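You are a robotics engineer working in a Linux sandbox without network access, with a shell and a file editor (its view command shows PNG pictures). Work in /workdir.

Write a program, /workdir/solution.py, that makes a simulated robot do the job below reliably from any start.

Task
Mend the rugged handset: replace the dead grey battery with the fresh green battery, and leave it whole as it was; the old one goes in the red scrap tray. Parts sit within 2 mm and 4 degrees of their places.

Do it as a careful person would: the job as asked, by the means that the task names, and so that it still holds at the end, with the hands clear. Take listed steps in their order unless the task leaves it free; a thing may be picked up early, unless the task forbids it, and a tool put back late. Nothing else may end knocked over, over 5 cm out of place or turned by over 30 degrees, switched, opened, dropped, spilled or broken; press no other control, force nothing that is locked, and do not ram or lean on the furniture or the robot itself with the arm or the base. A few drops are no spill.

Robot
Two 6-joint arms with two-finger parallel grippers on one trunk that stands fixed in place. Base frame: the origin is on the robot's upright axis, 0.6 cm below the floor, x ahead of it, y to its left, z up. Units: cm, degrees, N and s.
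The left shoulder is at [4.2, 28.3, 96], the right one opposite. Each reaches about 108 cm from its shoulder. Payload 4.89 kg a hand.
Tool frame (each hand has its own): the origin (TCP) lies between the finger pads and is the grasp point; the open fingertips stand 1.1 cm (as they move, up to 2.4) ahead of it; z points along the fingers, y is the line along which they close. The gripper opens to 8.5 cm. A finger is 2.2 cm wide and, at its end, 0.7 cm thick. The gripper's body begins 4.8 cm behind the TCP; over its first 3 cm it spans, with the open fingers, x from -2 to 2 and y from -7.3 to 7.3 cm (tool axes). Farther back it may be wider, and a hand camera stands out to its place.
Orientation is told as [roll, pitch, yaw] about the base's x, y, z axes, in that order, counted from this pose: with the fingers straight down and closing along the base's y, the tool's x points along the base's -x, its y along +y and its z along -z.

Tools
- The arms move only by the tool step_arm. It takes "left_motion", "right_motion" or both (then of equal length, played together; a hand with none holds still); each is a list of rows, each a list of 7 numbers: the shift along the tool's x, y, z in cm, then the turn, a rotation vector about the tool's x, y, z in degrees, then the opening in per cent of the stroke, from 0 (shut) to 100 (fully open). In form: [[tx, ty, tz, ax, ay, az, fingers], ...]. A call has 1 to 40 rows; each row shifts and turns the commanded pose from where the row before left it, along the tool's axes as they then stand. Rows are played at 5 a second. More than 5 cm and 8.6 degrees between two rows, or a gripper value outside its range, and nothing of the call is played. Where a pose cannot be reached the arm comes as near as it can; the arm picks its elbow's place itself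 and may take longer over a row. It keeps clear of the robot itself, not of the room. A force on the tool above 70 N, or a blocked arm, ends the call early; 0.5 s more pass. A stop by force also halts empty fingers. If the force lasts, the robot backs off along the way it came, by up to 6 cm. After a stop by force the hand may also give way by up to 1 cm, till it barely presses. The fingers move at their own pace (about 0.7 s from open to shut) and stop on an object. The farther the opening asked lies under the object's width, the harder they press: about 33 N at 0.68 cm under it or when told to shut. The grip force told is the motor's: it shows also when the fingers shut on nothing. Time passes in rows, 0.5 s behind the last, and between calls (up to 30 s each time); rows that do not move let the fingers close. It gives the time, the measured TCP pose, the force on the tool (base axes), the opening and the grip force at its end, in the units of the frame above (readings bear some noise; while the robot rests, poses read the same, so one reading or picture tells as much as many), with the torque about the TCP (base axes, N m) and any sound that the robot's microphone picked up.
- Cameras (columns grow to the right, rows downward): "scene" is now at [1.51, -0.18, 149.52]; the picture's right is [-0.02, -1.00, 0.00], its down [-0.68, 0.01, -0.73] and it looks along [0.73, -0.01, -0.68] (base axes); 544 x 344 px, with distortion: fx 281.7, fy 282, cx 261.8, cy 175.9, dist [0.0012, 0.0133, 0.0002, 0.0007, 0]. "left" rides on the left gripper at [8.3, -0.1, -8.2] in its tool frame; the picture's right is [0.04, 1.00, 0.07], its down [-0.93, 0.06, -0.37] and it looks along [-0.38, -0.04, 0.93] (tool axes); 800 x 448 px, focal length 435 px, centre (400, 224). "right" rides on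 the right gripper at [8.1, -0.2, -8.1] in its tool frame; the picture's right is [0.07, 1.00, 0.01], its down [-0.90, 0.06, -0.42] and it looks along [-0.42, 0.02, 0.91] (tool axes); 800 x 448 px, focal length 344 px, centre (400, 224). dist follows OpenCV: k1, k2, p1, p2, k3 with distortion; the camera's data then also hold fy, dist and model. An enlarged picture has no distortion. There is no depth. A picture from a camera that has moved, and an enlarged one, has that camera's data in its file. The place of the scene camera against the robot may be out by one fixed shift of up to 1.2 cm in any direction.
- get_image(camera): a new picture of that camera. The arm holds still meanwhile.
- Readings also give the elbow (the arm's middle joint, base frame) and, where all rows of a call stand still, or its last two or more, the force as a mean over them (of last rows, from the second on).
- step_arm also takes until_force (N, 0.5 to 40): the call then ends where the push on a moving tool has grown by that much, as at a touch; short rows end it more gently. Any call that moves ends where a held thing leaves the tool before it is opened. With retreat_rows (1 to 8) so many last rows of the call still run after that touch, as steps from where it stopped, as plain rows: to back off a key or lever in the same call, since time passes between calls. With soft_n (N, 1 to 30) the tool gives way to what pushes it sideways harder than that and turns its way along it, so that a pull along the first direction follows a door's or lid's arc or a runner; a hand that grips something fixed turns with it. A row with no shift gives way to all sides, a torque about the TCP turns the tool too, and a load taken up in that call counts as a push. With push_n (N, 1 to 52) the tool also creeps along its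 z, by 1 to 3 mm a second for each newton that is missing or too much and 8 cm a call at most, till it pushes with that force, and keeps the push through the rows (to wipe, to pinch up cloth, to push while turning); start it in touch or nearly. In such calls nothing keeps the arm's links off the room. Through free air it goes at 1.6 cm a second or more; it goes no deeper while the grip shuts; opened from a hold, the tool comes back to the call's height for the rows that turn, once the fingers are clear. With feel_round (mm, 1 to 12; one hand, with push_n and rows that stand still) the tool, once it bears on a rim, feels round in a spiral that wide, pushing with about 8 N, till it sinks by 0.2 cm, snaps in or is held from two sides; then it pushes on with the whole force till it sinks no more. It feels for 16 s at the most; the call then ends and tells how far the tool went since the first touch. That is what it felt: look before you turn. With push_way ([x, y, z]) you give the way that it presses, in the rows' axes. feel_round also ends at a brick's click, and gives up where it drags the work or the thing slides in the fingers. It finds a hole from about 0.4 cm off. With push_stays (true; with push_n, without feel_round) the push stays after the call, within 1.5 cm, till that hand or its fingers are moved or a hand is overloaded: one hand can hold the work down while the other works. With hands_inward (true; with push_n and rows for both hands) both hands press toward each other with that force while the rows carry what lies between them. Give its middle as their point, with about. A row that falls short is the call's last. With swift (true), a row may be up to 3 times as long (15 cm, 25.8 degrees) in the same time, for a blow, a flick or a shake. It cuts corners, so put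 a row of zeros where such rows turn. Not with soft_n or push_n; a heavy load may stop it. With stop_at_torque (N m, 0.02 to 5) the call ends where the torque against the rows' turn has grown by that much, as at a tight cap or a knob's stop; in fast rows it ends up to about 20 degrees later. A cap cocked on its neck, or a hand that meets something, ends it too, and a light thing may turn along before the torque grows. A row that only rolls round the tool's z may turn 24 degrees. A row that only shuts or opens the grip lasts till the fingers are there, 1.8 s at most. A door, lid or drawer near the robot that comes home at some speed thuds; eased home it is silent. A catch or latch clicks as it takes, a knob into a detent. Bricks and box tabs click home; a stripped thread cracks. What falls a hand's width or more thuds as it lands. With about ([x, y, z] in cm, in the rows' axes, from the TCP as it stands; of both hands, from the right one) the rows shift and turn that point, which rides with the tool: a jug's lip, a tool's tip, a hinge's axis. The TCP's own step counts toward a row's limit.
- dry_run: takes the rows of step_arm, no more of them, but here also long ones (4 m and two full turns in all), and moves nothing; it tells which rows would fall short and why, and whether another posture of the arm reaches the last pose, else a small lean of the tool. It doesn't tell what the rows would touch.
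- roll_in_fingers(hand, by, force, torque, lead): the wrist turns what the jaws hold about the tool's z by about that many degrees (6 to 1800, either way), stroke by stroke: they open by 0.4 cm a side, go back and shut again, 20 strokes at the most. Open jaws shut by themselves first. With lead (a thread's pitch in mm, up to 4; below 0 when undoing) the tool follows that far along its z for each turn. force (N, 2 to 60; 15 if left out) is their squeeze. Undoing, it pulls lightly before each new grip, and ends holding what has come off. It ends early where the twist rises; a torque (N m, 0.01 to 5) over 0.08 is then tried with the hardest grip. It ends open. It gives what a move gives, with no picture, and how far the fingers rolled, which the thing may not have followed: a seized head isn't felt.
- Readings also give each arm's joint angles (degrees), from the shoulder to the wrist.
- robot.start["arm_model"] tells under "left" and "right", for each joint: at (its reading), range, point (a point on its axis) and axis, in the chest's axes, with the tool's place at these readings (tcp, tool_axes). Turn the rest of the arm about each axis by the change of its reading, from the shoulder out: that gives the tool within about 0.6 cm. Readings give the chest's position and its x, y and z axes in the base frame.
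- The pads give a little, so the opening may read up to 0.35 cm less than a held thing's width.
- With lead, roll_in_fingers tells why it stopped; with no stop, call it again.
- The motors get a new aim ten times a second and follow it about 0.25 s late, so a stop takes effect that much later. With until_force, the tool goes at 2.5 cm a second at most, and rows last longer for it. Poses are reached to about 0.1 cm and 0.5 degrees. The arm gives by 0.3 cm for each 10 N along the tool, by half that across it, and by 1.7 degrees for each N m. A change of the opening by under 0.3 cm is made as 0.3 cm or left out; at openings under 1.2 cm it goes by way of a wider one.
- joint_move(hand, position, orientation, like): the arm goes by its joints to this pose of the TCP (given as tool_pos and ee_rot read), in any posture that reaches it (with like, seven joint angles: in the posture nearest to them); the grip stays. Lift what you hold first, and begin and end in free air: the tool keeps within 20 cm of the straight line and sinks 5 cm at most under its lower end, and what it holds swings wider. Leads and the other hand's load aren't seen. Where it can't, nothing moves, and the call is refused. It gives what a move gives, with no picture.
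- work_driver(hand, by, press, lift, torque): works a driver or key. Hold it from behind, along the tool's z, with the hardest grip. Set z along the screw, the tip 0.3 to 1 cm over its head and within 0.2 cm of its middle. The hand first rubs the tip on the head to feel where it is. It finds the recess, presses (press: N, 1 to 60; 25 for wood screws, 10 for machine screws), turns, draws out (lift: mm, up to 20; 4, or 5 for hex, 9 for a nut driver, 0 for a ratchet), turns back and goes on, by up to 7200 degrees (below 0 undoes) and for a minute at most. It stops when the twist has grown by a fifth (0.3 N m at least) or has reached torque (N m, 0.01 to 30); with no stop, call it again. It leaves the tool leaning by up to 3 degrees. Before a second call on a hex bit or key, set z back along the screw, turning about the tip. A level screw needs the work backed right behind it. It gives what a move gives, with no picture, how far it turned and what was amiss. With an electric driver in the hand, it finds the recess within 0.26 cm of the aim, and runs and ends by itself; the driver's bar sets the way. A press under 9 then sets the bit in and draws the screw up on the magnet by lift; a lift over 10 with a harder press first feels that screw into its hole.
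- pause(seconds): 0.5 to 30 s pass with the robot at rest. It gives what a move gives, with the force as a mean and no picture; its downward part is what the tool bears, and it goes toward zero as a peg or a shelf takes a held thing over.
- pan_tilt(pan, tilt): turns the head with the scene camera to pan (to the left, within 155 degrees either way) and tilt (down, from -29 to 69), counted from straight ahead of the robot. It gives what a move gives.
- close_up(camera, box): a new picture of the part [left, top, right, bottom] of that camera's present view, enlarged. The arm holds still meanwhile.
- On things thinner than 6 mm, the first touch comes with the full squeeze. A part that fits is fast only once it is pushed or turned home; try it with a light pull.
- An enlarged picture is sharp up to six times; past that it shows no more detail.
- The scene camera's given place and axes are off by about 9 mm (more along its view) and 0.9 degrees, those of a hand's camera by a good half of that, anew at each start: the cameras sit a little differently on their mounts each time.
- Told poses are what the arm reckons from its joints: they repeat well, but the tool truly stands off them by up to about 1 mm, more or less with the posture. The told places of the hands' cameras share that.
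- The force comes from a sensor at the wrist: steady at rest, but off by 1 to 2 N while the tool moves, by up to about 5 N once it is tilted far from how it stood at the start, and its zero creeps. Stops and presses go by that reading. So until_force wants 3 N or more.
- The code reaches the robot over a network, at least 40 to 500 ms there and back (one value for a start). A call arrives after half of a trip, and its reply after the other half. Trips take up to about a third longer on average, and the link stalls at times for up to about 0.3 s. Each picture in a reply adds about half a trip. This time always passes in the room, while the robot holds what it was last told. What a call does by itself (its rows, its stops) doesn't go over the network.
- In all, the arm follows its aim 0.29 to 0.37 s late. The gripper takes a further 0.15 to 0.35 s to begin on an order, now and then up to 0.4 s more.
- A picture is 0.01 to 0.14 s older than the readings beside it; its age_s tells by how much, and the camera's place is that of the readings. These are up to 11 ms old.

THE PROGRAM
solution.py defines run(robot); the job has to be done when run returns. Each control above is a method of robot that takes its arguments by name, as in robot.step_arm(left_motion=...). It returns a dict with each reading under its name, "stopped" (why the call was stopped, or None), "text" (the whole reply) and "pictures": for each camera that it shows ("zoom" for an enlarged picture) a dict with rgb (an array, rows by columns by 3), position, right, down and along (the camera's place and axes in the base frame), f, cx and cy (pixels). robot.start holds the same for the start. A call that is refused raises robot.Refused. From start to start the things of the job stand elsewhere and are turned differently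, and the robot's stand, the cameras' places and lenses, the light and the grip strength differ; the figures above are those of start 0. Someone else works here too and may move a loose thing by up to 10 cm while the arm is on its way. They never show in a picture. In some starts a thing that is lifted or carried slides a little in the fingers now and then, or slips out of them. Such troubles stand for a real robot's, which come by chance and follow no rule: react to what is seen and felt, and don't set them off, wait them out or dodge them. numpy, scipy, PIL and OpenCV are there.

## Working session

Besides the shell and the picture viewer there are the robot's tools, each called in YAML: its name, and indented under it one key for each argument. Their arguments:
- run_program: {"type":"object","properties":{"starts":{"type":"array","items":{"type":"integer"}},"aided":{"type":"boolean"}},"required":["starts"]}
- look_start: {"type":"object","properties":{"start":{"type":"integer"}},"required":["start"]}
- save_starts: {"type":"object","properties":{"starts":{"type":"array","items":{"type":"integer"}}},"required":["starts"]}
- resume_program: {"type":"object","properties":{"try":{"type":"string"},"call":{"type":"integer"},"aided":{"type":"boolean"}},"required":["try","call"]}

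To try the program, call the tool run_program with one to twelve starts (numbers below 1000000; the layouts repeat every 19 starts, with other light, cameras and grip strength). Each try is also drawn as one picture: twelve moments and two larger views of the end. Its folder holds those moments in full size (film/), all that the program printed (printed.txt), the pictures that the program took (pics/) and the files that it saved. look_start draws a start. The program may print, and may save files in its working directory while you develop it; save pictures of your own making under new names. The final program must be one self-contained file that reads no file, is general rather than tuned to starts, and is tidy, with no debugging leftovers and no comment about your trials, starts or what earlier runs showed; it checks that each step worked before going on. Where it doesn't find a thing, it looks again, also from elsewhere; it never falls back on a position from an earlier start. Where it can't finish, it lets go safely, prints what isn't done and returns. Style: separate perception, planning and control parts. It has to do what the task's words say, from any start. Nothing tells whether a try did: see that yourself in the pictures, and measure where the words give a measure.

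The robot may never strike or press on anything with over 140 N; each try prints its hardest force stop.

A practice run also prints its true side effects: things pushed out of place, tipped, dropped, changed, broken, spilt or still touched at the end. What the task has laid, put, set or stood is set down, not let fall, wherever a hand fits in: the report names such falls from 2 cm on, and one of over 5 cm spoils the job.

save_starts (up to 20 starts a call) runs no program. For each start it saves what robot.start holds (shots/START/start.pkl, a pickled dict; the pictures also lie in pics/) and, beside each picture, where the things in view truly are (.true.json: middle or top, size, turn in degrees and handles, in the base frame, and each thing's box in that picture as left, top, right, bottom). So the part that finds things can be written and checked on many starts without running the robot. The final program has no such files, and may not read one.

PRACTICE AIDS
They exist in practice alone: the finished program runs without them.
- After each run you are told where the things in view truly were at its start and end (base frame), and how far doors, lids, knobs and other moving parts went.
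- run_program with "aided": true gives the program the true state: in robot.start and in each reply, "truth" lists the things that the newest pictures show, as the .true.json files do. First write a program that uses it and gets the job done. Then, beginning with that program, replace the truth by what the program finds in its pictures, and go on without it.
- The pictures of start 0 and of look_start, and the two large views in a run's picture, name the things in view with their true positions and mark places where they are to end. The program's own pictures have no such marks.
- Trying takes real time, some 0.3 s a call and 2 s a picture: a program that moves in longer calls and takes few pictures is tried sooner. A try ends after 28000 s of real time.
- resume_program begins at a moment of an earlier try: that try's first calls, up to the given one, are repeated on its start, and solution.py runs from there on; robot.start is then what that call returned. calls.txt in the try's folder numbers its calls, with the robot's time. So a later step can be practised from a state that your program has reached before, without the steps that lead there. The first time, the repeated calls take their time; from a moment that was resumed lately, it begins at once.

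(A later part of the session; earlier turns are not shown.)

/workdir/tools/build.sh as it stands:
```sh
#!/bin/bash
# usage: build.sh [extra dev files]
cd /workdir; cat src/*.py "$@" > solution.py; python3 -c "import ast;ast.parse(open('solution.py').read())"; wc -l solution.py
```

run_program:
  starts: [500,501,502,503,504,505,506,507,508,509,510,511]

```text
start 500: the program ran to its end; ended at 226 s after 121 calls; force stops 0; side effects: none; picture: runs/044_start500/film.png
truly, at the start (base frame, cm): fresh green battery middle [67.9, 17.8, 73.6], turned 15.0 degrees; yellow battery cover middle [64.2, 1.5, 77.0], turned -84.0 degrees; cell tray top [66.1, -17.3, 73.5], turned -70.0 degrees; red scrap tray middle [66.1, -17.3, 74.4], turned -70.0 degrees; blue lead middle [56.0, 40.3, 73.5]; blue plug middle [64.2, 37.7, 73.8], turned -148.0 degrees; white lead middle [51.5, 45.2, 73.4]; blue plug middle [68.7, 40.5, 73.8], turned -101.0 degrees; white plug middle [63.1, 47.0, 73.6], turned -99.0 degrees; white plug middle [57.9, 53.4, 73.6], turned -57.0 degrees
truly, at the end (base frame, cm): fresh green battery middle [64.1, 2.7, 76.9], turned -84.0 degrees; yellow battery cover middle [64.2, 1.5, 77.0], turned -84.0 degrees; dead grey battery middle [66.2, -17.3, 74.0], turned -70.0 degrees; cell tray top [66.1, -17.3, 73.5], turned -70.0 degrees
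Done: the handset is whole with the fresh battery, and the dead one is in the tray.

start 501: the program ran to its end; ended at 200 s after 120 calls; force stops 0; side effects: none; picture: runs/044_start501/film.png
truly, at the start (base frame, cm): fresh green battery middle [36.0, -17.3, 75.2], turned 87.0 degrees; yellow battery cover middle [44.5, -7.2, 78.5], turned -89.0 degrees; cell tray top [40.8, -26.6, 75.1], turned -79.0 degrees; leaflet middle [68.5, -4.3, 87.5], turned -77.0 degrees; blue plug middle [54.2, 26.9, 75.4], turned -123.0 degrees; blue plug middle [54.5, 31.5, 75.4], turned -106.0 degrees; red scrap tray middle [40.8, -26.6, 76.0], turned -79.0 degrees; blue lead middle [42.5, 31.9, 74.9]
truly, at the end (base frame, cm): fresh green battery middle [44.5, -6.0, 78.4], turned -89.0 degrees; yellow battery cover middle [44.5, -7.2, 78.5], turned -89.0 degrees; dead grey battery middle [40.9, -26.6, 75.6], turned -79.0 degrees; cell tray top [40.8, -26.6, 75.1], turned -79.0 degrees
Done: the handset is whole with the fresh battery, and the dead one is in the tray.

start 502: the program ran to its end; ended at 220 s after 120 calls; force stops 0; side effects: none; picture: runs/044_start502/film.png
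truly, at the start (base frame, cm): fresh green battery middle [33.1, 14.3, 75.3], turned -74.0 degrees; yellow battery cover middle [49.3, 7.4, 78.6], turned -80.0 degrees; cell tray top [49.9, -14.4, 75.2], turned -91.0 degrees; leaflet middle [71.0, 7.5, 87.2], turned -97.0 degrees; red scrap tray middle [49.9, -14.4, 76.1], turned -91.0 degrees; blue plug middle [54.1, 44.2, 75.5], turned -51.0 degrees; blue plug middle [46.6, 48.6, 75.5], turned -133.0 degrees; blue lead middle [40.4, 41.9, 75.0]; white plug middle [45.3, 57.6, 75.3], turned -85.0 degrees
truly, at the end (base frame, cm): fresh green battery middle [49.2, 8.5, 78.4], turned -80.0 degrees; yellow battery cover middle [49.3, 7.4, 78.6], turned -80.0 degrees; dead grey battery middle [49.9, -14.3, 75.7], turned -91.0 degrees; cell tray top [49.9, -14.4, 75.2], turned -91.0 degrees
Done: the handset is whole with the fresh battery, and the dead one is in the tray.

start 503: the program ran to its end; ended at 218 s after 119 calls; force stops 0; side effects: none; picture: runs/044_start503/film.png
truly, at the start (base frame, cm): fresh green battery middle [46.0, 15.9, 75.4], turned 161.0 degrees; yellow battery cover middle [56.2, -10.3, 78.7], turned -97.0 degrees; cell tray top [53.6, -29.3, 75.3], turned -78.0 degrees; red scrap tray middle [53.6, -29.3, 76.2], turned -78.0 degrees; blue lead middle [54.5, 23.5, 75.2]; blue plug middle [66.7, 24.5, 75.6], turned -97.0 degrees; blue plug middle [66.1, 26.0, 75.6], turned -98.0 degrees; white lead middle [61.9, 34.1, 75.2]; leaflet middle [76.8, -7.9, 88.1], turned -90.0 degrees; white plug middle [72.5, 34.7, 75.5], turned -64.0 degrees
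truly, at the end (base frame, cm): fresh green battery middle [56.3, -9.1, 78.5], turned -97.0 degrees; yellow battery cover middle [56.2, -10.3, 78.7], turned -97.0 degrees; dead grey battery middle [53.5, -29.2, 75.8], turned -78.0 degrees; cell tray top [53.6, -29.3, 75.3], turned -78.0 degrees
Done: the handset is whole with the fresh battery, and the dead one is in the tray.

start 504: the program ran to its end; ended at 195 s after 119 calls; force stops 0; side effects: none; picture: runs/044_start504/film.png
truly, at the start (base frame, cm): fresh green battery middle [53.5, 26.1, 74.4], turned -59.0 degrees; yellow battery cover middle [58.3, -4.3, 77.6], turned -86.0 degrees; cell tray top [58.5, -25.3, 74.3], turned -71.0 degrees; blue plug middle [59.8, 28.2, 74.6], turned -116.0 degrees; blue lead middle [48.8, 33.6, 74.2]; red scrap tray middle [58.5, -25.3, 75.2], turned -71.0 degrees; blue plug middle [61.7, 36.6, 74.6], turned -86.0 degrees; white lead middle [49.6, 40.1, 74.2]; white plug middle [61.6, 38.8, 74.5], turned -100.0 degrees; white plug middle [55.2, 49.5, 74.5], turned -24.0 degrees; leaflet middle [79.4, 3.1, 88.3], turned -84.0 degrees
truly, at the end (base frame, cm): fresh green battery middle [58.2, -3.2, 77.5], turned -86.0 degrees; yellow battery cover middle [58.3, -4.3, 77.6], turned -86.0 degrees; dead grey battery middle [58.6, -25.3, 74.8], turned -72.0 degrees; cell tray top [58.5, -25.3, 74.3], turned -71.0 degrees
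Done: the handset is whole with the fresh battery, and the dead one is in the tray.

start 505: the program ran to its end; ended at 212 s after 118 calls; force stops 0; side effects: none; picture: runs/044_start505/film.png
truly, at the start (base frame, cm): fresh green battery middle [76.3, 6.2, 75.4], turned 94.0 degrees; yellow battery cover middle [62.2, 6.0, 78.9], turned -131.0 degrees; cell tray top [49.6, -6.2, 75.3], turned -137.0 degrees; leaflet middle [88.1, -8.4, 89.0], turned -129.0 degrees; red scrap tray middle [49.6, -6.2, 76.2], turned -137.0 degrees; blue lead middle [77.2, 37.4, 75.1]; blue plug middle [85.4, 28.4, 75.6], turned -95.0 degrees; blue plug middle [87.5, 35.0, 75.6], turned 178.0 degrees
truly, at the end (base frame, cm): fresh green battery middle [63.1, 6.9, 78.8], turned -131.0 degrees; yellow battery cover middle [62.2, 6.0, 78.9], turned -131.0 degrees; dead grey battery middle [49.4, -6.4, 75.8], turned -137.0 degrees; cell tray top [49.6, -6.2, 75.3], turned -137.0 degrees
Done: the handset is whole with the fresh battery, and the dead one is in the tray.

start 506: the program ran to its end; ended at 209 s after 132 calls; force stops 0; side effects: none; picture: runs/044_start506/film.png
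truly, at the start (base frame, cm): fresh green battery middle [51.1, 16.2, 74.8], turned -17.0 degrees; yellow battery cover middle [65.2, 3.4, 78.1], turned -75.0 degrees; cell tray top [66.4, -17.8, 74.7], turned -81.0 degrees; red scrap tray middle [66.4, -17.8, 75.6], turned -81.0 degrees; blue plug middle [58.9, 34.8, 75.0], turned -30.0 degrees; blue lead middle [49.6, 33.6, 74.5]; blue plug middle [60.9, 41.9, 75.0], turned -88.0 degrees; white lead middle [49.9, 47.8, 74.5]; white plug middle [61.8, 50.8, 74.8], turned -31.0 degrees; white plug middle [55.6, 55.2, 74.8], turned -86.0 degrees; leaflet middle [86.9, 16.0, 87.2], turned -84.0 degrees
truly, at the end (base frame, cm): fresh green battery middle [64.9, 4.6, 78.0], turned -76.0 degrees; yellow battery cover middle [65.2, 3.4, 78.1], turned -75.0 degrees; dead grey battery middle [66.4, -17.9, 75.2], turned -82.0 degrees; cell tray top [66.4, -17.8, 74.7], turned -81.0 degrees
Done: the handset is whole with the fresh battery, and the dead one is in the tray.

start 507: the program ran to its end; ended at 198 s after 120 calls; force stops 0; side effects: none; picture: runs/044_start507/film.png
truly, at the start (base frame, cm): fresh green battery middle [64.5, -11.4, 74.2], turned 63.0 degrees; yellow battery cover middle [57.5, -4.0, 77.5], turned -100.0 degrees; cell tray top [50.7, -23.4, 74.1], turned -110.0 degrees; blue lead middle [61.8, 29.7, 73.9]; blue plug middle [70.9, 28.5, 74.3], turned -42.0 degrees; blue plug middle [75.5, 35.4, 74.3], turned -80.0 degrees; white plug middle [71.7, 41.5, 74.2], turned -100.0 degrees; red scrap tray middle [50.7, -23.4, 74.9], turned -110.0 degrees; white lead middle [61.3, 45.7, 73.9]; leaflet middle [80.9, -7.6, 87.0], turned -99.0 degrees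; white plug middle [72.5, 46.2, 74.2], turned -100.0 degrees
truly, at the end (base frame, cm): fresh green battery middle [57.7, -2.7, 77.4], turned -100.0 degrees; yellow battery cover middle [57.5, -4.0, 77.5], turned -100.0 degrees; dead grey battery middle [50.7, -23.5, 74.5], turned -111.0 degrees; cell tray top [50.7, -23.4, 74.1], turned -110.0 degrees
Done: the handset is whole with the fresh battery, and the dead one is in the tray.

start 508: the program ran to its end; ended at 435 s after 208 calls; force stops 0; side effects: none; picture: runs/044_start508/film.png
truly, at the start (base frame, cm): fresh green battery middle [67.8, 11.6, 74.8], turned -93.0 degrees; yellow battery cover middle [61.7, -1.4, 78.2], turned -146.0 degrees; cell tray top [45.9, -11.1, 74.7], turned -139.0 degrees; red scrap tray middle [45.9, -11.1, 75.6], turned -139.0 degrees; leaflet middle [78.3, -23.1, 88.6], turned -150.0 degrees
truly, at the end (base frame, cm): fresh green battery middle [62.7, -0.8, 78.0], turned -146.0 degrees; yellow battery cover middle [61.7, -1.4, 78.2], turned -146.0 degrees; dead grey battery middle [45.8, -11.2, 75.2], turned -139.0 degrees; cell tray top [45.9, -11.1, 74.7], turned -139.0 degrees
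Setback: the fresh battery is not where it was seen
Done: the handset is whole with the fresh battery, and the dead one is in the tray.

start 509: the program ran to its end; ended at 210 s after 130 calls; force stops 0; side effects: none; picture: runs/044_start509/film.png
truly, at the start (base frame, cm): fresh green battery middle [52.5, 6.0, 73.7], turned 70.0 degrees; yellow battery cover middle [45.0, -11.6, 77.3], turned -95.0 degrees; cell tray top [40.2, -29.3, 73.6], turned -101.0 degrees; blue plug middle [57.0, 24.4, 73.9], turned -142.0 degrees; blue lead middle [46.8, 26.0, 73.4]; blue plug middle [58.6, 31.0, 73.9], turned -64.0 degrees; white plug middle [49.4, 34.4, 73.7], turned -116.0 degrees; leaflet middle [68.7, -17.1, 86.8], turned -90.0 degrees; red scrap tray middle [40.2, -29.3, 74.5], turned -101.0 degrees; white plug middle [53.8, 41.4, 73.7], turned -97.0 degrees
truly, at the end (base frame, cm): fresh green battery middle [45.1, -10.3, 77.1], turned -95.0 degrees; yellow battery cover middle [45.0, -11.6, 77.3], turned -95.0 degrees; dead grey battery middle [40.1, -29.5, 74.1], turned -101.0 degrees; cell tray top [40.2, -29.3, 73.6], turned -101.0 degrees
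Done: the handset is whole with the fresh battery, and the dead one is in the tray.

start 510: the program ran to its end; ended at 255 s after 161 calls; force stops 0; side effects: none; picture: runs/044_start510/film.png
truly, at the start (base frame, cm): fresh green battery middle [48.8, 39.2, 73.5], turned -55.0 degrees; yellow battery cover middle [51.2, 19.3, 76.7], turned -79.0 degrees; cell tray top [54.4, -1.4, 73.4], turned -68.0 degrees; blue plug middle [52.1, 54.1, 73.7], turned -77.0 degrees; blue lead middle [41.6, 55.3, 73.2]; blue plug middle [55.2, 56.5, 73.7], turned -104.0 degrees; white plug middle [43.7, 63.7, 73.5], turned -107.0 degrees; red scrap tray middle [54.4, -1.4, 74.3], turned -68.0 degrees; white lead middle [35.5, 70.1, 73.2]; white plug middle [48.1, 75.2, 73.5], turned -87.0 degrees; leaflet middle [74.0, 24.9, 87.1], turned -94.0 degrees
truly, at the end (base frame, cm): fresh green battery middle [51.0, 20.3, 76.5], turned -79.0 degrees; yellow battery cover middle [51.2, 19.3, 76.7], turned -79.0 degrees; dead grey battery middle [54.5, -1.5, 73.9], turned -69.0 degrees; cell tray top [54.4, -1.4, 73.4], turned -68.0 degrees
Setback: stopped in row 7 (left hand): the held thing left the tool; the commanded pose is now the measured one
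Done: the handset is whole with the fresh battery, and the dead one is in the tray.

start 511: the program ran to its end; ended at 180 s after 120 calls; force stops 0; side effects: none; picture: runs/044_start511/film.png
truly, at the start (base frame, cm): fresh green battery middle [71.6, 19.7, 75.0], turned -171.0 degrees; yellow battery cover middle [57.3, -4.1, 78.6], turned -129.0 degrees; cell tray top [42.4, -17.8, 74.9], turned -117.0 degrees; blue lead middle [75.4, 28.3, 74.7]; blue plug middle [83.5, 25.4, 75.1], turned -152.0 degrees; blue plug middle [84.9, 16.2, 75.1], turned -137.0 degrees; leaflet middle [81.8, -14.0, 87.4], turned -130.0 degrees; red scrap tray middle [42.4, -17.8, 75.7], turned -117.0 degrees; white lead middle [86.4, 36.9, 74.7]; white plug middle [93.0, 31.5, 75.0], turned -84.0 degrees; white plug middle [97.6, 32.4, 75.0], turned -135.0 degrees
truly, at the end (base frame, cm): fresh green battery middle [58.2, -3.1, 78.5], turned -129.0 degrees; yellow battery cover middle [57.3, -4.1, 78.6], turned -129.0 degrees; dead grey battery middle [42.4, -17.8, 75.4], turned -117.0 degrees; cell tray top [42.4, -17.8, 74.9], turned -117.0 degrees
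Done: the handset is whole with the fresh battery, and the dead one is in the tray.
```

```bash
cd /workdir && tools/build.sh dev/trace.py
```

```text
1736 solution.py
```

run_program:
  starts: [508,506,509]
  aided: true

```text
start 508: the program ran to its end; ended at 437 s after 208 calls; force stops 0; side effects: none; picture: runs/045_start508/film.png
truly, at the start (base frame, cm): fresh green battery middle [67.8, 11.6, 74.8], turned -93.0 degrees; yellow battery cover middle [61.7, -1.4, 78.2], turned -146.0 degrees; cell tray top [45.9, -11.1, 74.7], turned -139.0 degrees; red scrap tray middle [45.9, -11.1, 75.6], turned -139.0 degrees; leaflet middle [78.3, -23.1, 88.6], turned -150.0 degrees
truly, at the end (base frame, cm): fresh green battery middle [62.7, -0.8, 78.0], turned -146.0 degrees; yellow battery cover middle [61.7, -1.4, 78.2], turned -146.0 degrees; dead grey battery middle [45.8, -11.2, 75.2], turned -139.0 degrees; cell tray top [45.9, -11.1, 74.7], turned -139.0 degrees
Setback: the fresh battery is not where it was seen
Done: the handset is whole with the fresh battery, and the dead one is in the tray.
calls 208 time 436.8

start 506: the program ran to its end; ended at 187 s after 120 calls; force stops 0; side effects: none; picture: runs/045_start506/film.png
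truly, at the start (base frame, cm): fresh green battery middle [51.1, 16.2, 74.8], turned -17.0 degrees; yellow battery cover middle [65.2, 3.4, 78.1], turned -75.0 degrees; cell tray top [66.4, -17.8, 74.7], turned -81.0 degrees; red scrap tray middle [66.4, -17.8, 75.6], turned -81.0 degrees; blue plug middle [58.9, 34.8, 75.0], turned -30.0 degrees; blue lead middle [49.6, 33.6, 74.5]; blue plug middle [60.9, 41.9, 75.0], turned -88.0 degrees; white lead middle [49.9, 47.8, 74.5]; white plug middle [61.8, 50.8, 74.8], turned -31.0 degrees; white plug middle [55.6, 55.2, 74.8], turned -86.0 degrees; leaflet middle [86.9, 16.0, 87.2], turned -84.0 degrees
truly, at the end (base frame, cm): fresh green battery middle [64.9, 4.6, 78.0], turned -75.0 degrees; yellow battery cover middle [65.2, 3.4, 78.1], turned -75.0 degrees; dead grey battery middle [66.4, -17.8, 75.2], turned -81.0 degrees; cell tray top [66.4, -17.8, 74.7], turned -81.0 degrees
Done: the handset is whole with the fresh battery, and the dead one is in the tray.
calls 120 time 187.3

start 509: the program ran to its end; ended at 187 s after 118 calls; force stops 0; side effects: none; picture: runs/045_start509/film.png
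truly, at the start (base frame, cm): fresh green battery middle [52.5, 6.0, 73.7], turned 70.0 degrees; yellow battery cover middle [45.0, -11.6, 77.3], turned -95.0 degrees; cell tray top [40.2, -29.3, 73.6], turned -101.0 degrees; blue plug middle [57.0, 24.4, 73.9], turned -142.0 degrees; blue lead middle [46.8, 26.0, 73.4]; blue plug middle [58.6, 31.0, 73.9], turned -64.0 degrees; white plug middle [49.4, 34.4, 73.7], turned -116.0 degrees; leaflet middle [68.7, -17.1, 86.8], turned -90.0 degrees; red scrap tray middle [40.2, -29.3, 74.5], turned -101.0 degrees; white plug middle [53.8, 41.4, 73.7], turned -97.0 degrees
truly, at the end (base frame, cm): fresh green battery middle [45.1, -10.3, 77.1], turned -95.0 degrees; yellow battery cover middle [45.0, -11.6, 77.3], turned -95.0 degrees; dead grey battery middle [40.2, -29.4, 74.1], turned -102.0 degrees; cell tray top [40.2, -29.3, 73.6], turned -101.0 degrees
Done: the handset is whole with the fresh battery, and the dead one is in the tray.
calls 118 time 186.7
```

```bash
cd /workdir && tools/build.sh; python3 tools/stats.py 045 | cut -c1-250; awk '/> fit_fresh/{f=1} f' runs/045_start508/debug.txt | grep -E "get_image|fit <|> search|TRUE fresh" | head -24 | cut -c1-100
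```

```text
1659 solution.py
506 c97 cH94 cS88 d98 dH91 f84 fH87 F -1 22 7 HOLD dead battery [-0.05 -0.02 -0.51] [-0.05 0.42 -0.04] SLID HOLD fresh battery [ 0.05 0.02 -0.45] [-0.01 0.8 -0.06] SLID
508 c93 cH91 cS96 d99 dH91 f80 fH81 fW64 F -1 15 3 none:f:0.09 search:fresh moved:fresh none:f:0.16 search:fresh moved:fresh none:f:0.16 search:fresh moved:fresh none:f:0.11 search:fresh moved:fresh none:f:0.12 search:fresh moved:fresh none:f:0.11 se
509 c95 cH93 cS94 d96 dH94 f94 fH89 F -1 16 4
   #66 get_image left
> search fresh battery
   #69 get_image left
   #71 get_image left
   #73 get_image left
  fit <[67.75 11.64 74.76] h-93.2 t1.2> support 0.70 of 13
   #76 get_image left
> search fresh battery
   #79 get_image left
   #81 get_image left
   #83 get_image left
  fit <[67.76 11.65 74.75] h-93.1 t0.8> support 0.70 of 6
   #86 get_image left
> search fresh battery
   #89 get_image left
   #91 get_image left
   #93 get_image left
  fit <[67.75 11.64 74.72] h-93.2 t1.2> support 0.69 of 6
   #96 get_image left
> search fresh battery
   #99 get_image left
   #101 get_image left
   #103 get_image left
  fit <[67.77 11.64 74.73] h-93.1 t0.9> support 0.69 of 8
```

```bash
cd /workdir && python3 tools/show.py tmp/x.png 045_start508:66,76,69 && cat src/20_perception.py
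```

```text
# ======================================================================================
# Perception
# ======================================================================================

Fit = namedtuple("Fit", "pose support")
Sighted = namedtuple("Sighted", "points pixels normals weight lengthwise")

# How far a fit may stray from its guess: along the part's x, y, z and about them.
ANY_POSE = (3.0, 3.0, 3.0, 30.0, 30.0, 30.0)
LEVEL_POSE = (3.0, 3.0, 3.0, 1e-4, 1e-4, 30.0)
HELD_POSE = (1.0, 0.3, 1.0, 1.0, 10.0, 3.0)

# The support from which a fit bears out a known pose, from which it is believed anywhere,
# and from which no better one is sought.
PLAUSIBLE, LIKELY, CERTAIN = 0.45, 0.56, 0.8


def camera_pose(picture):
    axes = np.column_stack([picture[axis] for axis in ("right", "down", "along")])
    return rigid(Rotation.from_matrix(axes).as_matrix(), picture["position"])


class View:
    """A picture with the pose of its camera."""

    def __init__(self, picture, pose):
        self.rgb = np.float32(picture["rgb"])
        self.shape = np.array(self.rgb.shape[1::-1])
        self.focal = picture["f"]
        self.centre = np.array([picture["cx"], picture["cy"]])
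        self.pose = pose

    def project(self, points):
        local = mapped(inverse(self.pose), points)
        return self.centre + self.focal * local[..., :2] / np.maximum(local[..., 2:], 0.1)

    def shows(self, pixels, border=0.0):
        return ((pixels >= border) & (pixels <= self.shape - 1 - border)).all(axis=-1)

    def density(self, point):
        """Pixels a cm at that point."""
        return self.focal / max((point - self.pose[:3, 3]) @ self.pose[:3, 2], 1.0)

    def align(self, seen, true):
        """Shift the camera so that its line of sight to a place passes through the true place."""
        eye = self.pose[:3, 3]
        ray = unit(seen - eye)
        self.pose = shift(*(true - eye - ray * (ray @ (true - eye)))) @ self.pose

    def at_height(self, pixels, height):
        """Where the pixels' rays meet a level plane."""
        flat = (np.asarray(pixels, float) - self.centre) / self.focal
        rays = flat @ self.pose[:3, :2].T + self.pose[:3, 2]
        eye = self.pose[:3, 3]
        return eye + rays * (height - eye[2]) / np.minimum(rays[..., 2:], -0.05)

    def flattened(self, image, plane, half, density, beyond=cv2.BORDER_CONSTANT):
        """The image as it lies on a plane's x and y, `half` pixels to each side of its origin."""
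        local = inverse(self.pose) @ plane @ shift(-half / density, -half / density)
        lens = np.column_stack([(self.focal, 0, 0), (0, self.focal, 0), (*self.centre, 1)])
        warp = lens @ (local[:3, [0, 1, 3]] / (density, density, 1))
        return cv2.warpPerspective(image, warp, (2 * half + 1, 2 * half + 1), borderMode=beyond,
                                   flags=cv2.INTER_LINEAR | cv2.WARP_INVERSE_MAP)


def tint(rgb):
    """Colour without brightness."""
    return (rgb + 4) / (rgb.sum(axis=-1, keepdims=True) + 12)


def shows_print(view, pose):
    return mapped(inverse(pose), view.pose[:3, 3])[2] > 0


def match_print(view, part, plane, radius, count=1):
    """The likeliest poses of a part that lies in a plane, near its origin: [(score, pose), ...]."""
    if not shows_print(view, plane):
        return []
    density = 5.0 if part.length < 9 else 4.0
    drawing, face = part.drawing(density), plane @ shift(z=part.height / 2)
    wanted = tint(drawing.mean(axis=(0, 1)))
    blur = max(0.3, 0.4 * view.density(face[:3, 3]) / density)
    image = cv2.GaussianBlur(view.rgb, (0, 0), blur)
    rows, columns = (side // 2 for side in drawing.shape[:2])
    half = int(radius * density) + columns + 2
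    found = []
    for heading in np.arange(0, 360, 125 / columns):
        turn = level((0, 0, 0), heading)
        flat = view.flattened(image, face @ turn, half, density)
        colour = cv2.blur(flat, (2 * columns - 5, 2 * rows - 5))[rows:-rows, columns:-columns]
        score = cv2.matchTemplate(flat, drawing, cv2.TM_CCOEFF_NORMED)
        score -= np.maximum(np.abs(tint(colour) - wanted).sum(axis=2) - 0.2, 0)
        score[colour.sum(axis=2) < 20] = 0
        for _ in range(count):
            _, best, _, corner = cv2.minMaxLoc(score)
            offset = (np.add(corner, (columns, rows)) - half) / density
            found.append((best, plane @ turn @ shift(*offset)))
            cv2.circle(score, corner, rows, 0, -1)
    return strongest(found, count, 2.0, 30)


def evidence(view, part, slack):
    """Maps that say where a part may be: eight of the edges of its colour within `slack` pixels,
    one for each direction, and a ninth of the colour itself."""
    rgb = cv2.GaussianBlur(view.rgb, (0, 0), 1.0)
    light, wanted = rgb.max(axis=2), tint(part.colour)
    alike = np.clip(2 - np.abs(tint(rgb) - wanted).sum(axis=2) / (0.1 + np.ptp(wanted) / 2), 0, 1)
    alike = np.float32(alike * np.clip(5 * light / np.median(light) - 3, 0, 1))
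    across, down = (cv2.Sobel(np.log(rgb + 12), -1, *way) for way in ((1, 0), (0, 1)))
    slopes = np.float32([np.linalg.norm(np.cos(angle) * down - np.sin(angle) * across, axis=2)
                         for angle in np.arange(8) * np.pi / 8])
    edges = np.tanh(2 * np.maximum(slopes - 2.2 * np.roll(slopes, 4, axis=0) - 0.08, 0))
    edges *= cv2.dilate(alike, np.ones((5, 5)))
    spot = cv2.getStructuringElement(cv2.MORPH_ELLIPSE, (int(2 * slack) | 1,) * 2)
    edges = np.array([cv2.GaussianBlur(cv2.dilate(e, spot), (0, 0), slack / 2) for e in edges])
    return np.array([*(edges - edges.mean(axis=0) / 2), 0.7 * alike])


def silhouettes(view, part, places, attitudes):
    """For a part at each place and attitude: pixels on its visible edges and inside it, and the
    map of evidence that each of them belongs to."""
    points, tangents, *faces = part.wireframe()
    places = places.reshape(-1, 1, 3)
    eyes = ((view.pose[:3, 3] - places) @ attitudes)[:, 0]
    visible = (eyes @ faces[0].T > 0) | (eyes @ faces[1].T > 0)
    outline = np.nonzero(visible)[1].reshape(len(attitudes), -1)
    inside = np.array(list(product((-0.35, 0, 0.35), (-0.3, 0.3), (0,)))) * part.size
    pixels, ahead, inner = (
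        view.project(places + local @ attitudes.transpose(0, 2, 1))
        for local in (points[outline], (points + 0.01 * tangents)[outline], inside))
    directions = np.round(np.angle((ahead - pixels) @ (1, 1j)) * 8 / np.pi).astype(int) % 8
    return np.hstack([pixels, inner]), np.hstack([directions, np.full(inner.shape[:2], 8)])


def polished(views, maps, part, pose):
    """The score and pose at which ever smaller jiggles of a pose find the most evidence."""
    dice = np.random.default_rng(0)
    for spread in 0.7 ** np.arange(7):
        jiggles = np.r_[np.zeros((1, 6)), dice.normal(0, spread, (200, 6))]
        places = pose[:3, 3] + jiggles[:, :3] * (0.2, 0.2, 0.5)
        attitudes = pose[:3, :3] @ Rotation.from_rotvec(0.15 * jiggles[:, 3:]).as_matrix()
        scores = 0
        for view, layers in zip(views, maps):
            pixels, layer = silhouettes(view, part, places, attitudes)
            columns, rows = np.clip(np.round(pixels), 0, view.shape - 1).astype(int).T
            scores += layers[layer.T, rows, columns].mean(axis=0)
        pose = rigid(attitudes[scores.argmax()], places[scores.argmax()])
    return scores.max(), pose


def match_shape(views, part, place, possible):
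    """The likeliest poses of a part's bare shape round a place on the mat, in any attitude."""
    tilts = np.degrees(np.arccos(np.linspace(1, 0, 90)))
    every = np.array([spin(spin(UP * 137.5 * k) @ (tilt, 0, 0)) @ spin(UP * turn)
                      for (k, tilt), turn in product(enumerate(tilts), range(0, 180, 10))])
    density = 24 / part.length
    tile, border = round(3 * density), 22
    maps = [evidence(view, part, 0.8 * view.density(place) / density) for view in views]
    found = []
    for x, y, height in product((-9, -3, 3, 9), (-9, -3, 3, 9), (0.7, 1.8, 2.9, 4.0)):
        middle, scores = place + (x, y, height), 0
        attitudes = every[np.abs(every[:, 2]) @ part.size / 2 < height + 0.7]
        for view, layers in zip(views, maps):
            flat = [100 * view.flattened(m, level(middle), tile + border, density) for m in layers]
            windows = sliding_window_view(np.int8(flat), (2 * tile + 1,) * 2, axis=(1, 2))
            pixels, layer = silhouettes(view, part, middle, attitudes)
            cells = np.round((view.at_height(pixels, middle[2]) - middle) * density) + border
            columns, rows, _ = np.clip(cells, 0, 2 * border).astype(int).T
            scores += windows[layer.T, rows, columns].sum(axis=0, dtype=np.int16)
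        for k in np.argsort(-scores.max(axis=(1, 2)))[:20]:
            _, best, _, cell = cv2.minMaxLoc(scores[k])
            offset = np.subtract(cell, tile) / density
            found.append((best, shift(*offset) @ rigid(attitudes[k], middle)))
    maps = [evidence(view, part, 0.5 * view.density(place) / density) for view in views]
    rough = strongest(found, 30, 1.0, 18, possible)
    return strongest([polished(views, maps, part, pose) for _, pose in rough], 10, 0.4, 8)


def strongest(matches, count, length, angle, possible=lambda pose: True):
    """The best of the possible matches that differ by more than a length or an angle."""
    kept = []
    for score, pose in sorted(matches, key=lambda match: -match[0]):
        if len(kept) == count:
            break
        if not any(near(pose, other, length, angle) for _, other in kept) and possible(pose):
            kept.append((score, pose))
    return kept


def visible_edges(part, eye):
    """The edges to look for from a point of the part's own frame. Of a side that is seen at a
    graze only one border counts: the outer one, or that of the plain underside."""
    rim, sights = part.rim, unit(eye - part.rim.points)
    facing = np.einsum("ij,ij->i", sights, rim.outward)
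    broadside = np.abs(np.einsum("ij,ij->i", sights, rim.tangents)) < 0.95
    upper = (facing > 0.6) | ((facing <= 0) & (eye[2] > 0))
    lower = (facing > 0) | (eye[2] <= 0)
    edges = [part.print] if unit(eye)[2] > 0.4 else []
    for chosen, side in ((upper & broadside, 1), (lower & broadside, -1)):
        border = rim._replace(points=(rim.points - 0.06 * UP) * (1, 1, side))
        edges.append(Edges(*(field[chosen] for field in border)))
    if abs(unit(eye)[2]) < 0.6:
        unhidden = part.corners.outward @ unit(eye) > -0.5
        edges.append(Edges(*(field[unhidden] for field in part.corners)))
    return Edges(*map(np.concatenate, zip(*edges)))


def find_edges(view, part, pose, reach):
    """Search the picture across each edge of the part, up to `reach` to either side."""
    edges = visible_edges(part, mapped(inverse(pose), view.pose[:3, 3]))
    density = view.density(pose[:3, 3])
    span = max(reach * density, 2.0)
    shown = view.shows(view.project(mapped(pose, edges.points)), span + 2)
    if shown.sum() < 20:
        return None
    edges = Edges(*(field[shown] for field in edges))
    pixels, ahead, outside = (view.project(mapped(pose, edges.points + 0.01 * way))
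                              for way in (0, edges.tangents, edges.outward))
    along = unit(ahead - pixels)
    normals = along[:, ::-1] * (1, -1)
    normals *= np.where(np.einsum("ij,ij->i", normals, outside - pixels) < 0, -1, 1)[:, None]

    steps = np.arange(-np.ceil(span) - 3, np.ceil(span) + 3.1, 0.5)
    lanes = np.linspace(-1, 1, 3) * max(1.0, 0.03 * density)
    grid = pixels[:, None] + normals[:, None] * steps[:, None]
    profile = np.mean([cv2.remap(view.rgb, np.float32(grid + along[:, None] * lane), None,
                                 cv2.INTER_LINEAR, borderMode=cv2.BORDER_REPLICATE)
                       for lane in lanes], axis=0)
    slope = 2 * gaussian_filter1d(profile, 1.8, axis=1, order=1, mode="nearest")
    response = np.where(edges.contrast.any(axis=1)[:, None],
                        np.einsum("ijk,ik->ij", slope, edges.contrast),
                        np.linalg.norm(slope, axis=2))
    floor = 1.2 + 0.012 * np.linalg.norm(profile, axis=2)
    peaks = (response >= np.roll(response, 1, 1)) & (response > np.roll(response, -1, 1))
    peaks &= (response > floor) & (np.abs(steps) <= span)
    merit = np.where(peaks, np.sqrt(np.abs(response)) * np.exp(-0.7 * (steps / span) ** 2), 0)
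    best = np.clip(merit.argmax(axis=1), 1, len(steps) - 2)
    low, top, high = (response[np.arange(len(best)), best + d] for d in (-1, 0, 1))
    offsets = steps[best] + 0.25 * np.clip((high - low) / (2 * top - low - high + 1e-6), -1, 1)
    lengthwise = np.abs(edges.tangents[:, 0]) > 0.7
    return Sighted(edges.points, pixels + normals * offsets[:, None], normals / density,
                   edges.weight * peaks.any(axis=1), lengthwise)


def misfit(view, sighted, pose, growth=1.0):
    """How far the part's edges lie from those found in the picture."""
    pixels = view.project(mapped(pose, sighted.points * growth))
    return np.einsum("ij,ij->i", pixels - sighted.pixels, sighted.normals)


def solve(errors, start, weight, spread, leeway):
    """Robust Gauss-Newton steps on `errors`, with a pull toward zero set by `leeway`."""
    state = np.array(start, float)
    for _ in range(4):
        error = errors(state)
        slopes = np.column_stack([(errors(state + step) - error) / 1e-4
                                  for step in np.eye(len(state)) * 1e-4])
        trust = weight / (1 + (error / spread) ** 2) / 0.1 ** 2
        pull = 1 / np.square(leeway)
        state -= np.linalg.solve(slopes.T * trust @ slopes + np.diag(pull),
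                                 slopes.T * trust @ error + pull * state)
    return state


def looks_like(view, part, pose):
    """Whether the picture has the part's colour there and, for its underside, no print."""
    face = pose @ shift(z=part.height * (shows_print(view, pose) - 0.5))
    patch = view.flattened(view.rgb, face, 10, 28 / part.width, cv2.BORDER_REPLICATE)
    reds = np.log(patch[..., 0] + 60)
    plain = np.abs(reds - cv2.blur(reds, (9, 9))).mean() < 0.048
    return (part.greenness[0] < tint(patch.mean(axis=(0, 1)))[1] < part.greenness[1]
            and (plain or shows_print(view, pose)))


def support(view, part, pose, sighted, errors):
    """The share of the part's edges that lie on one in the picture. Lengthwise and crosswise
    edges count apart, so that a mere stripe earns little."""
    close = (np.abs(errors) < max(0.03, 0.7 / view.density(pose[:3, 3]))) & (sighted.weight > 0)
    shares = [close[kind].sum() / max(kind.sum(), 1)
              for kind in (sighted.lengthwise, ~sighted.lengthwise)]
    in_view = view.shows(view.project(mapped(pose, part.rim.points))).mean()
    return min(close.mean(), min(shares) + 0.3) * min(3 * in_view, 1) * looks_like(view, part, pose)


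def refine(views, part, guess, leeway, reaches=(0.3, 0.2, 0.12, 0.07)):
    """Draw a guessed pose onto the edges of pictures, each of which may be slightly shifted."""
    def seen_by(k, state):
        return shift(*views[k].pose[:3, :2] @ state[6 + 2 * k:8 + 2 * k]) @ nudged(guess, state)

    def errors(state):
        return [misfit(views[k], sighted, seen_by(k, state)) for k, sighted in sightings.items()]

    state = np.zeros(6 + 2 * len(views))
    for reach in reaches:
        found = (find_edges(view, part, seen_by(k, state), reach) for k, view in enumerate(views))
        sightings = {k: sighted for k, sighted in enumerate(found) if sighted}
        if not sightings:
            return Fit(guess, 0.0)
        weight = np.concatenate([sighted.weight for sighted in sightings.values()])
        state = solve(lambda trial: np.concatenate(errors(trial)), state, weight, reach / 4,
                      (*leeway, *[0.03] * 2 * len(views)))
    pose = nudged(guess, state)
    return Fit(pose, np.mean([support(views[k], part, pose, sighted, error)
                              for (k, sighted), error in zip(sightings.items(), errors(state))]))


def best_fit(fits):
    """The best of a series of fits; its pose is None if none is to be believed."""
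    best = Fit(None, LIKELY)
    for fit in fits:
        if fit.support > best.support + 0.02:
            best = fit
        if best.support > CERTAIN:
            break
    return best


def settled(views, part, fit):
    """The fit's pose, or that of the part lying flat where the pictures bear this out as well."""
    if fit.pose is None:
        return None
    flat = laid_flat(fit.pose)
    if abs(fit.pose[2, 2]) > 0.97:
        rival = refine(views, part, flat, LEVEL_POSE)
        if rival.support > fit.support - 0.04:
            return rival.pose
    return flat if near(fit.pose, flat, 1, 3) else fit.pose


def locate(view, part, planes, radius):
    """The pose of a part that lies about in one of the planes, near its origin, or None."""
    def guesses():
        yield from planes
        matches = [match for plane in planes for match in match_print(view, part, plane, radius, 2)]
        yield from (pose for _, pose in strongest(matches, 5, 0.1, 1))

    fit = best_fit(refine([view], part, guess, ANY_POSE) for guess in guesses())
    return settled([view], part, fit)


def relocate(view, part, expected):
    """The pose of a part that may have been moved a little, or be partly hidden; or None."""
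    pose = locate(view, part, [expected, expected @ FLIP], 10)
    if pose is None:
        fit = refine([view], part, expected, ANY_POSE)
        if fit.support > PLAUSIBLE and near(fit.pose, expected, 0.6, 6):
            return settled([view], part, fit)
    return pose


def locate_fallen(views, part, place, possible):
    """The pose of a part that lies anyhow round a place on the mat, or None."""
    def guesses():
        for view in views:
            plane = level(place + UP * part.height / 2)
            yield from (pose for _, pose in match_print(view, part, plane, 20))
        for _, pose in match_shape(views, part, place, possible):
            for face, turn in product((np.eye(4), FLIP), (0, 180)):
                yield pose @ face @ level((0, 0, 0), turn)

    reaches = (0.55, 0.4, 0.3, 0.2, 0.12, 0.07)
    fits = (refine(views, part, guess, ANY_POSE, reaches) for guess in guesses())
    return settled(views, part, best_fit(fit for fit in fits if possible(fit.pose)))


def locate_held(view, part, guess):
    """The pose of a part that may have slid or swung between the pads."""
    slips = sorted(product((0, -0.35, 0.35, -0.8, 0.8), (0, -0.4, -0.8, 0.4), (0, -8, 8, -18, 18)),
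                   key=lambda slip: 1.5 * abs(slip[0]) + abs(slip[1]) + abs(slip[2]) / 12)
    return best_fit(refine([view], part, nudged(guess, (x, 0, z, 0, pitch, 0)), HELD_POSE)
                    for x, z, pitch in slips[:40]).pose


def calibrate(views, part, poses):
    """From one hand's views of a level part, each with the pose that it shows there:
    the correction of the camera's mount, the part's true pose, and its size against the model."""
    pairs = [(view, find_edges(view, part, pose, 0.07)) for view, pose in zip(views, poses)]
    guess = level(poses[-1][:3, 3], heading_of(poses[-1]))

    def errors(state):
        undo, pose = inverse(nudged(np.eye(4), state[:6])), nudged(guess, state[6:12])
        return np.concatenate([misfit(view, sighted, view.pose @ undo @ inverse(view.pose) @ pose,
                                      1 + state[12]) for view, sighted in pairs])

    leeway = (0.2, 0.2, 0.2, 0.2, 0.2, 0.2, *LEVEL_POSE, 0.1)
    weight = np.concatenate([sighted.weight for _, sighted in pairs])
    state = np.zeros(13)
    for spread in (5.0, 0.3, 0.05):
        state = solve(errors, state, weight, spread, leeway)
    return nudged(np.eye(4), state[:6]), nudged(guess, state[6:12]), 1 + state[12]
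```

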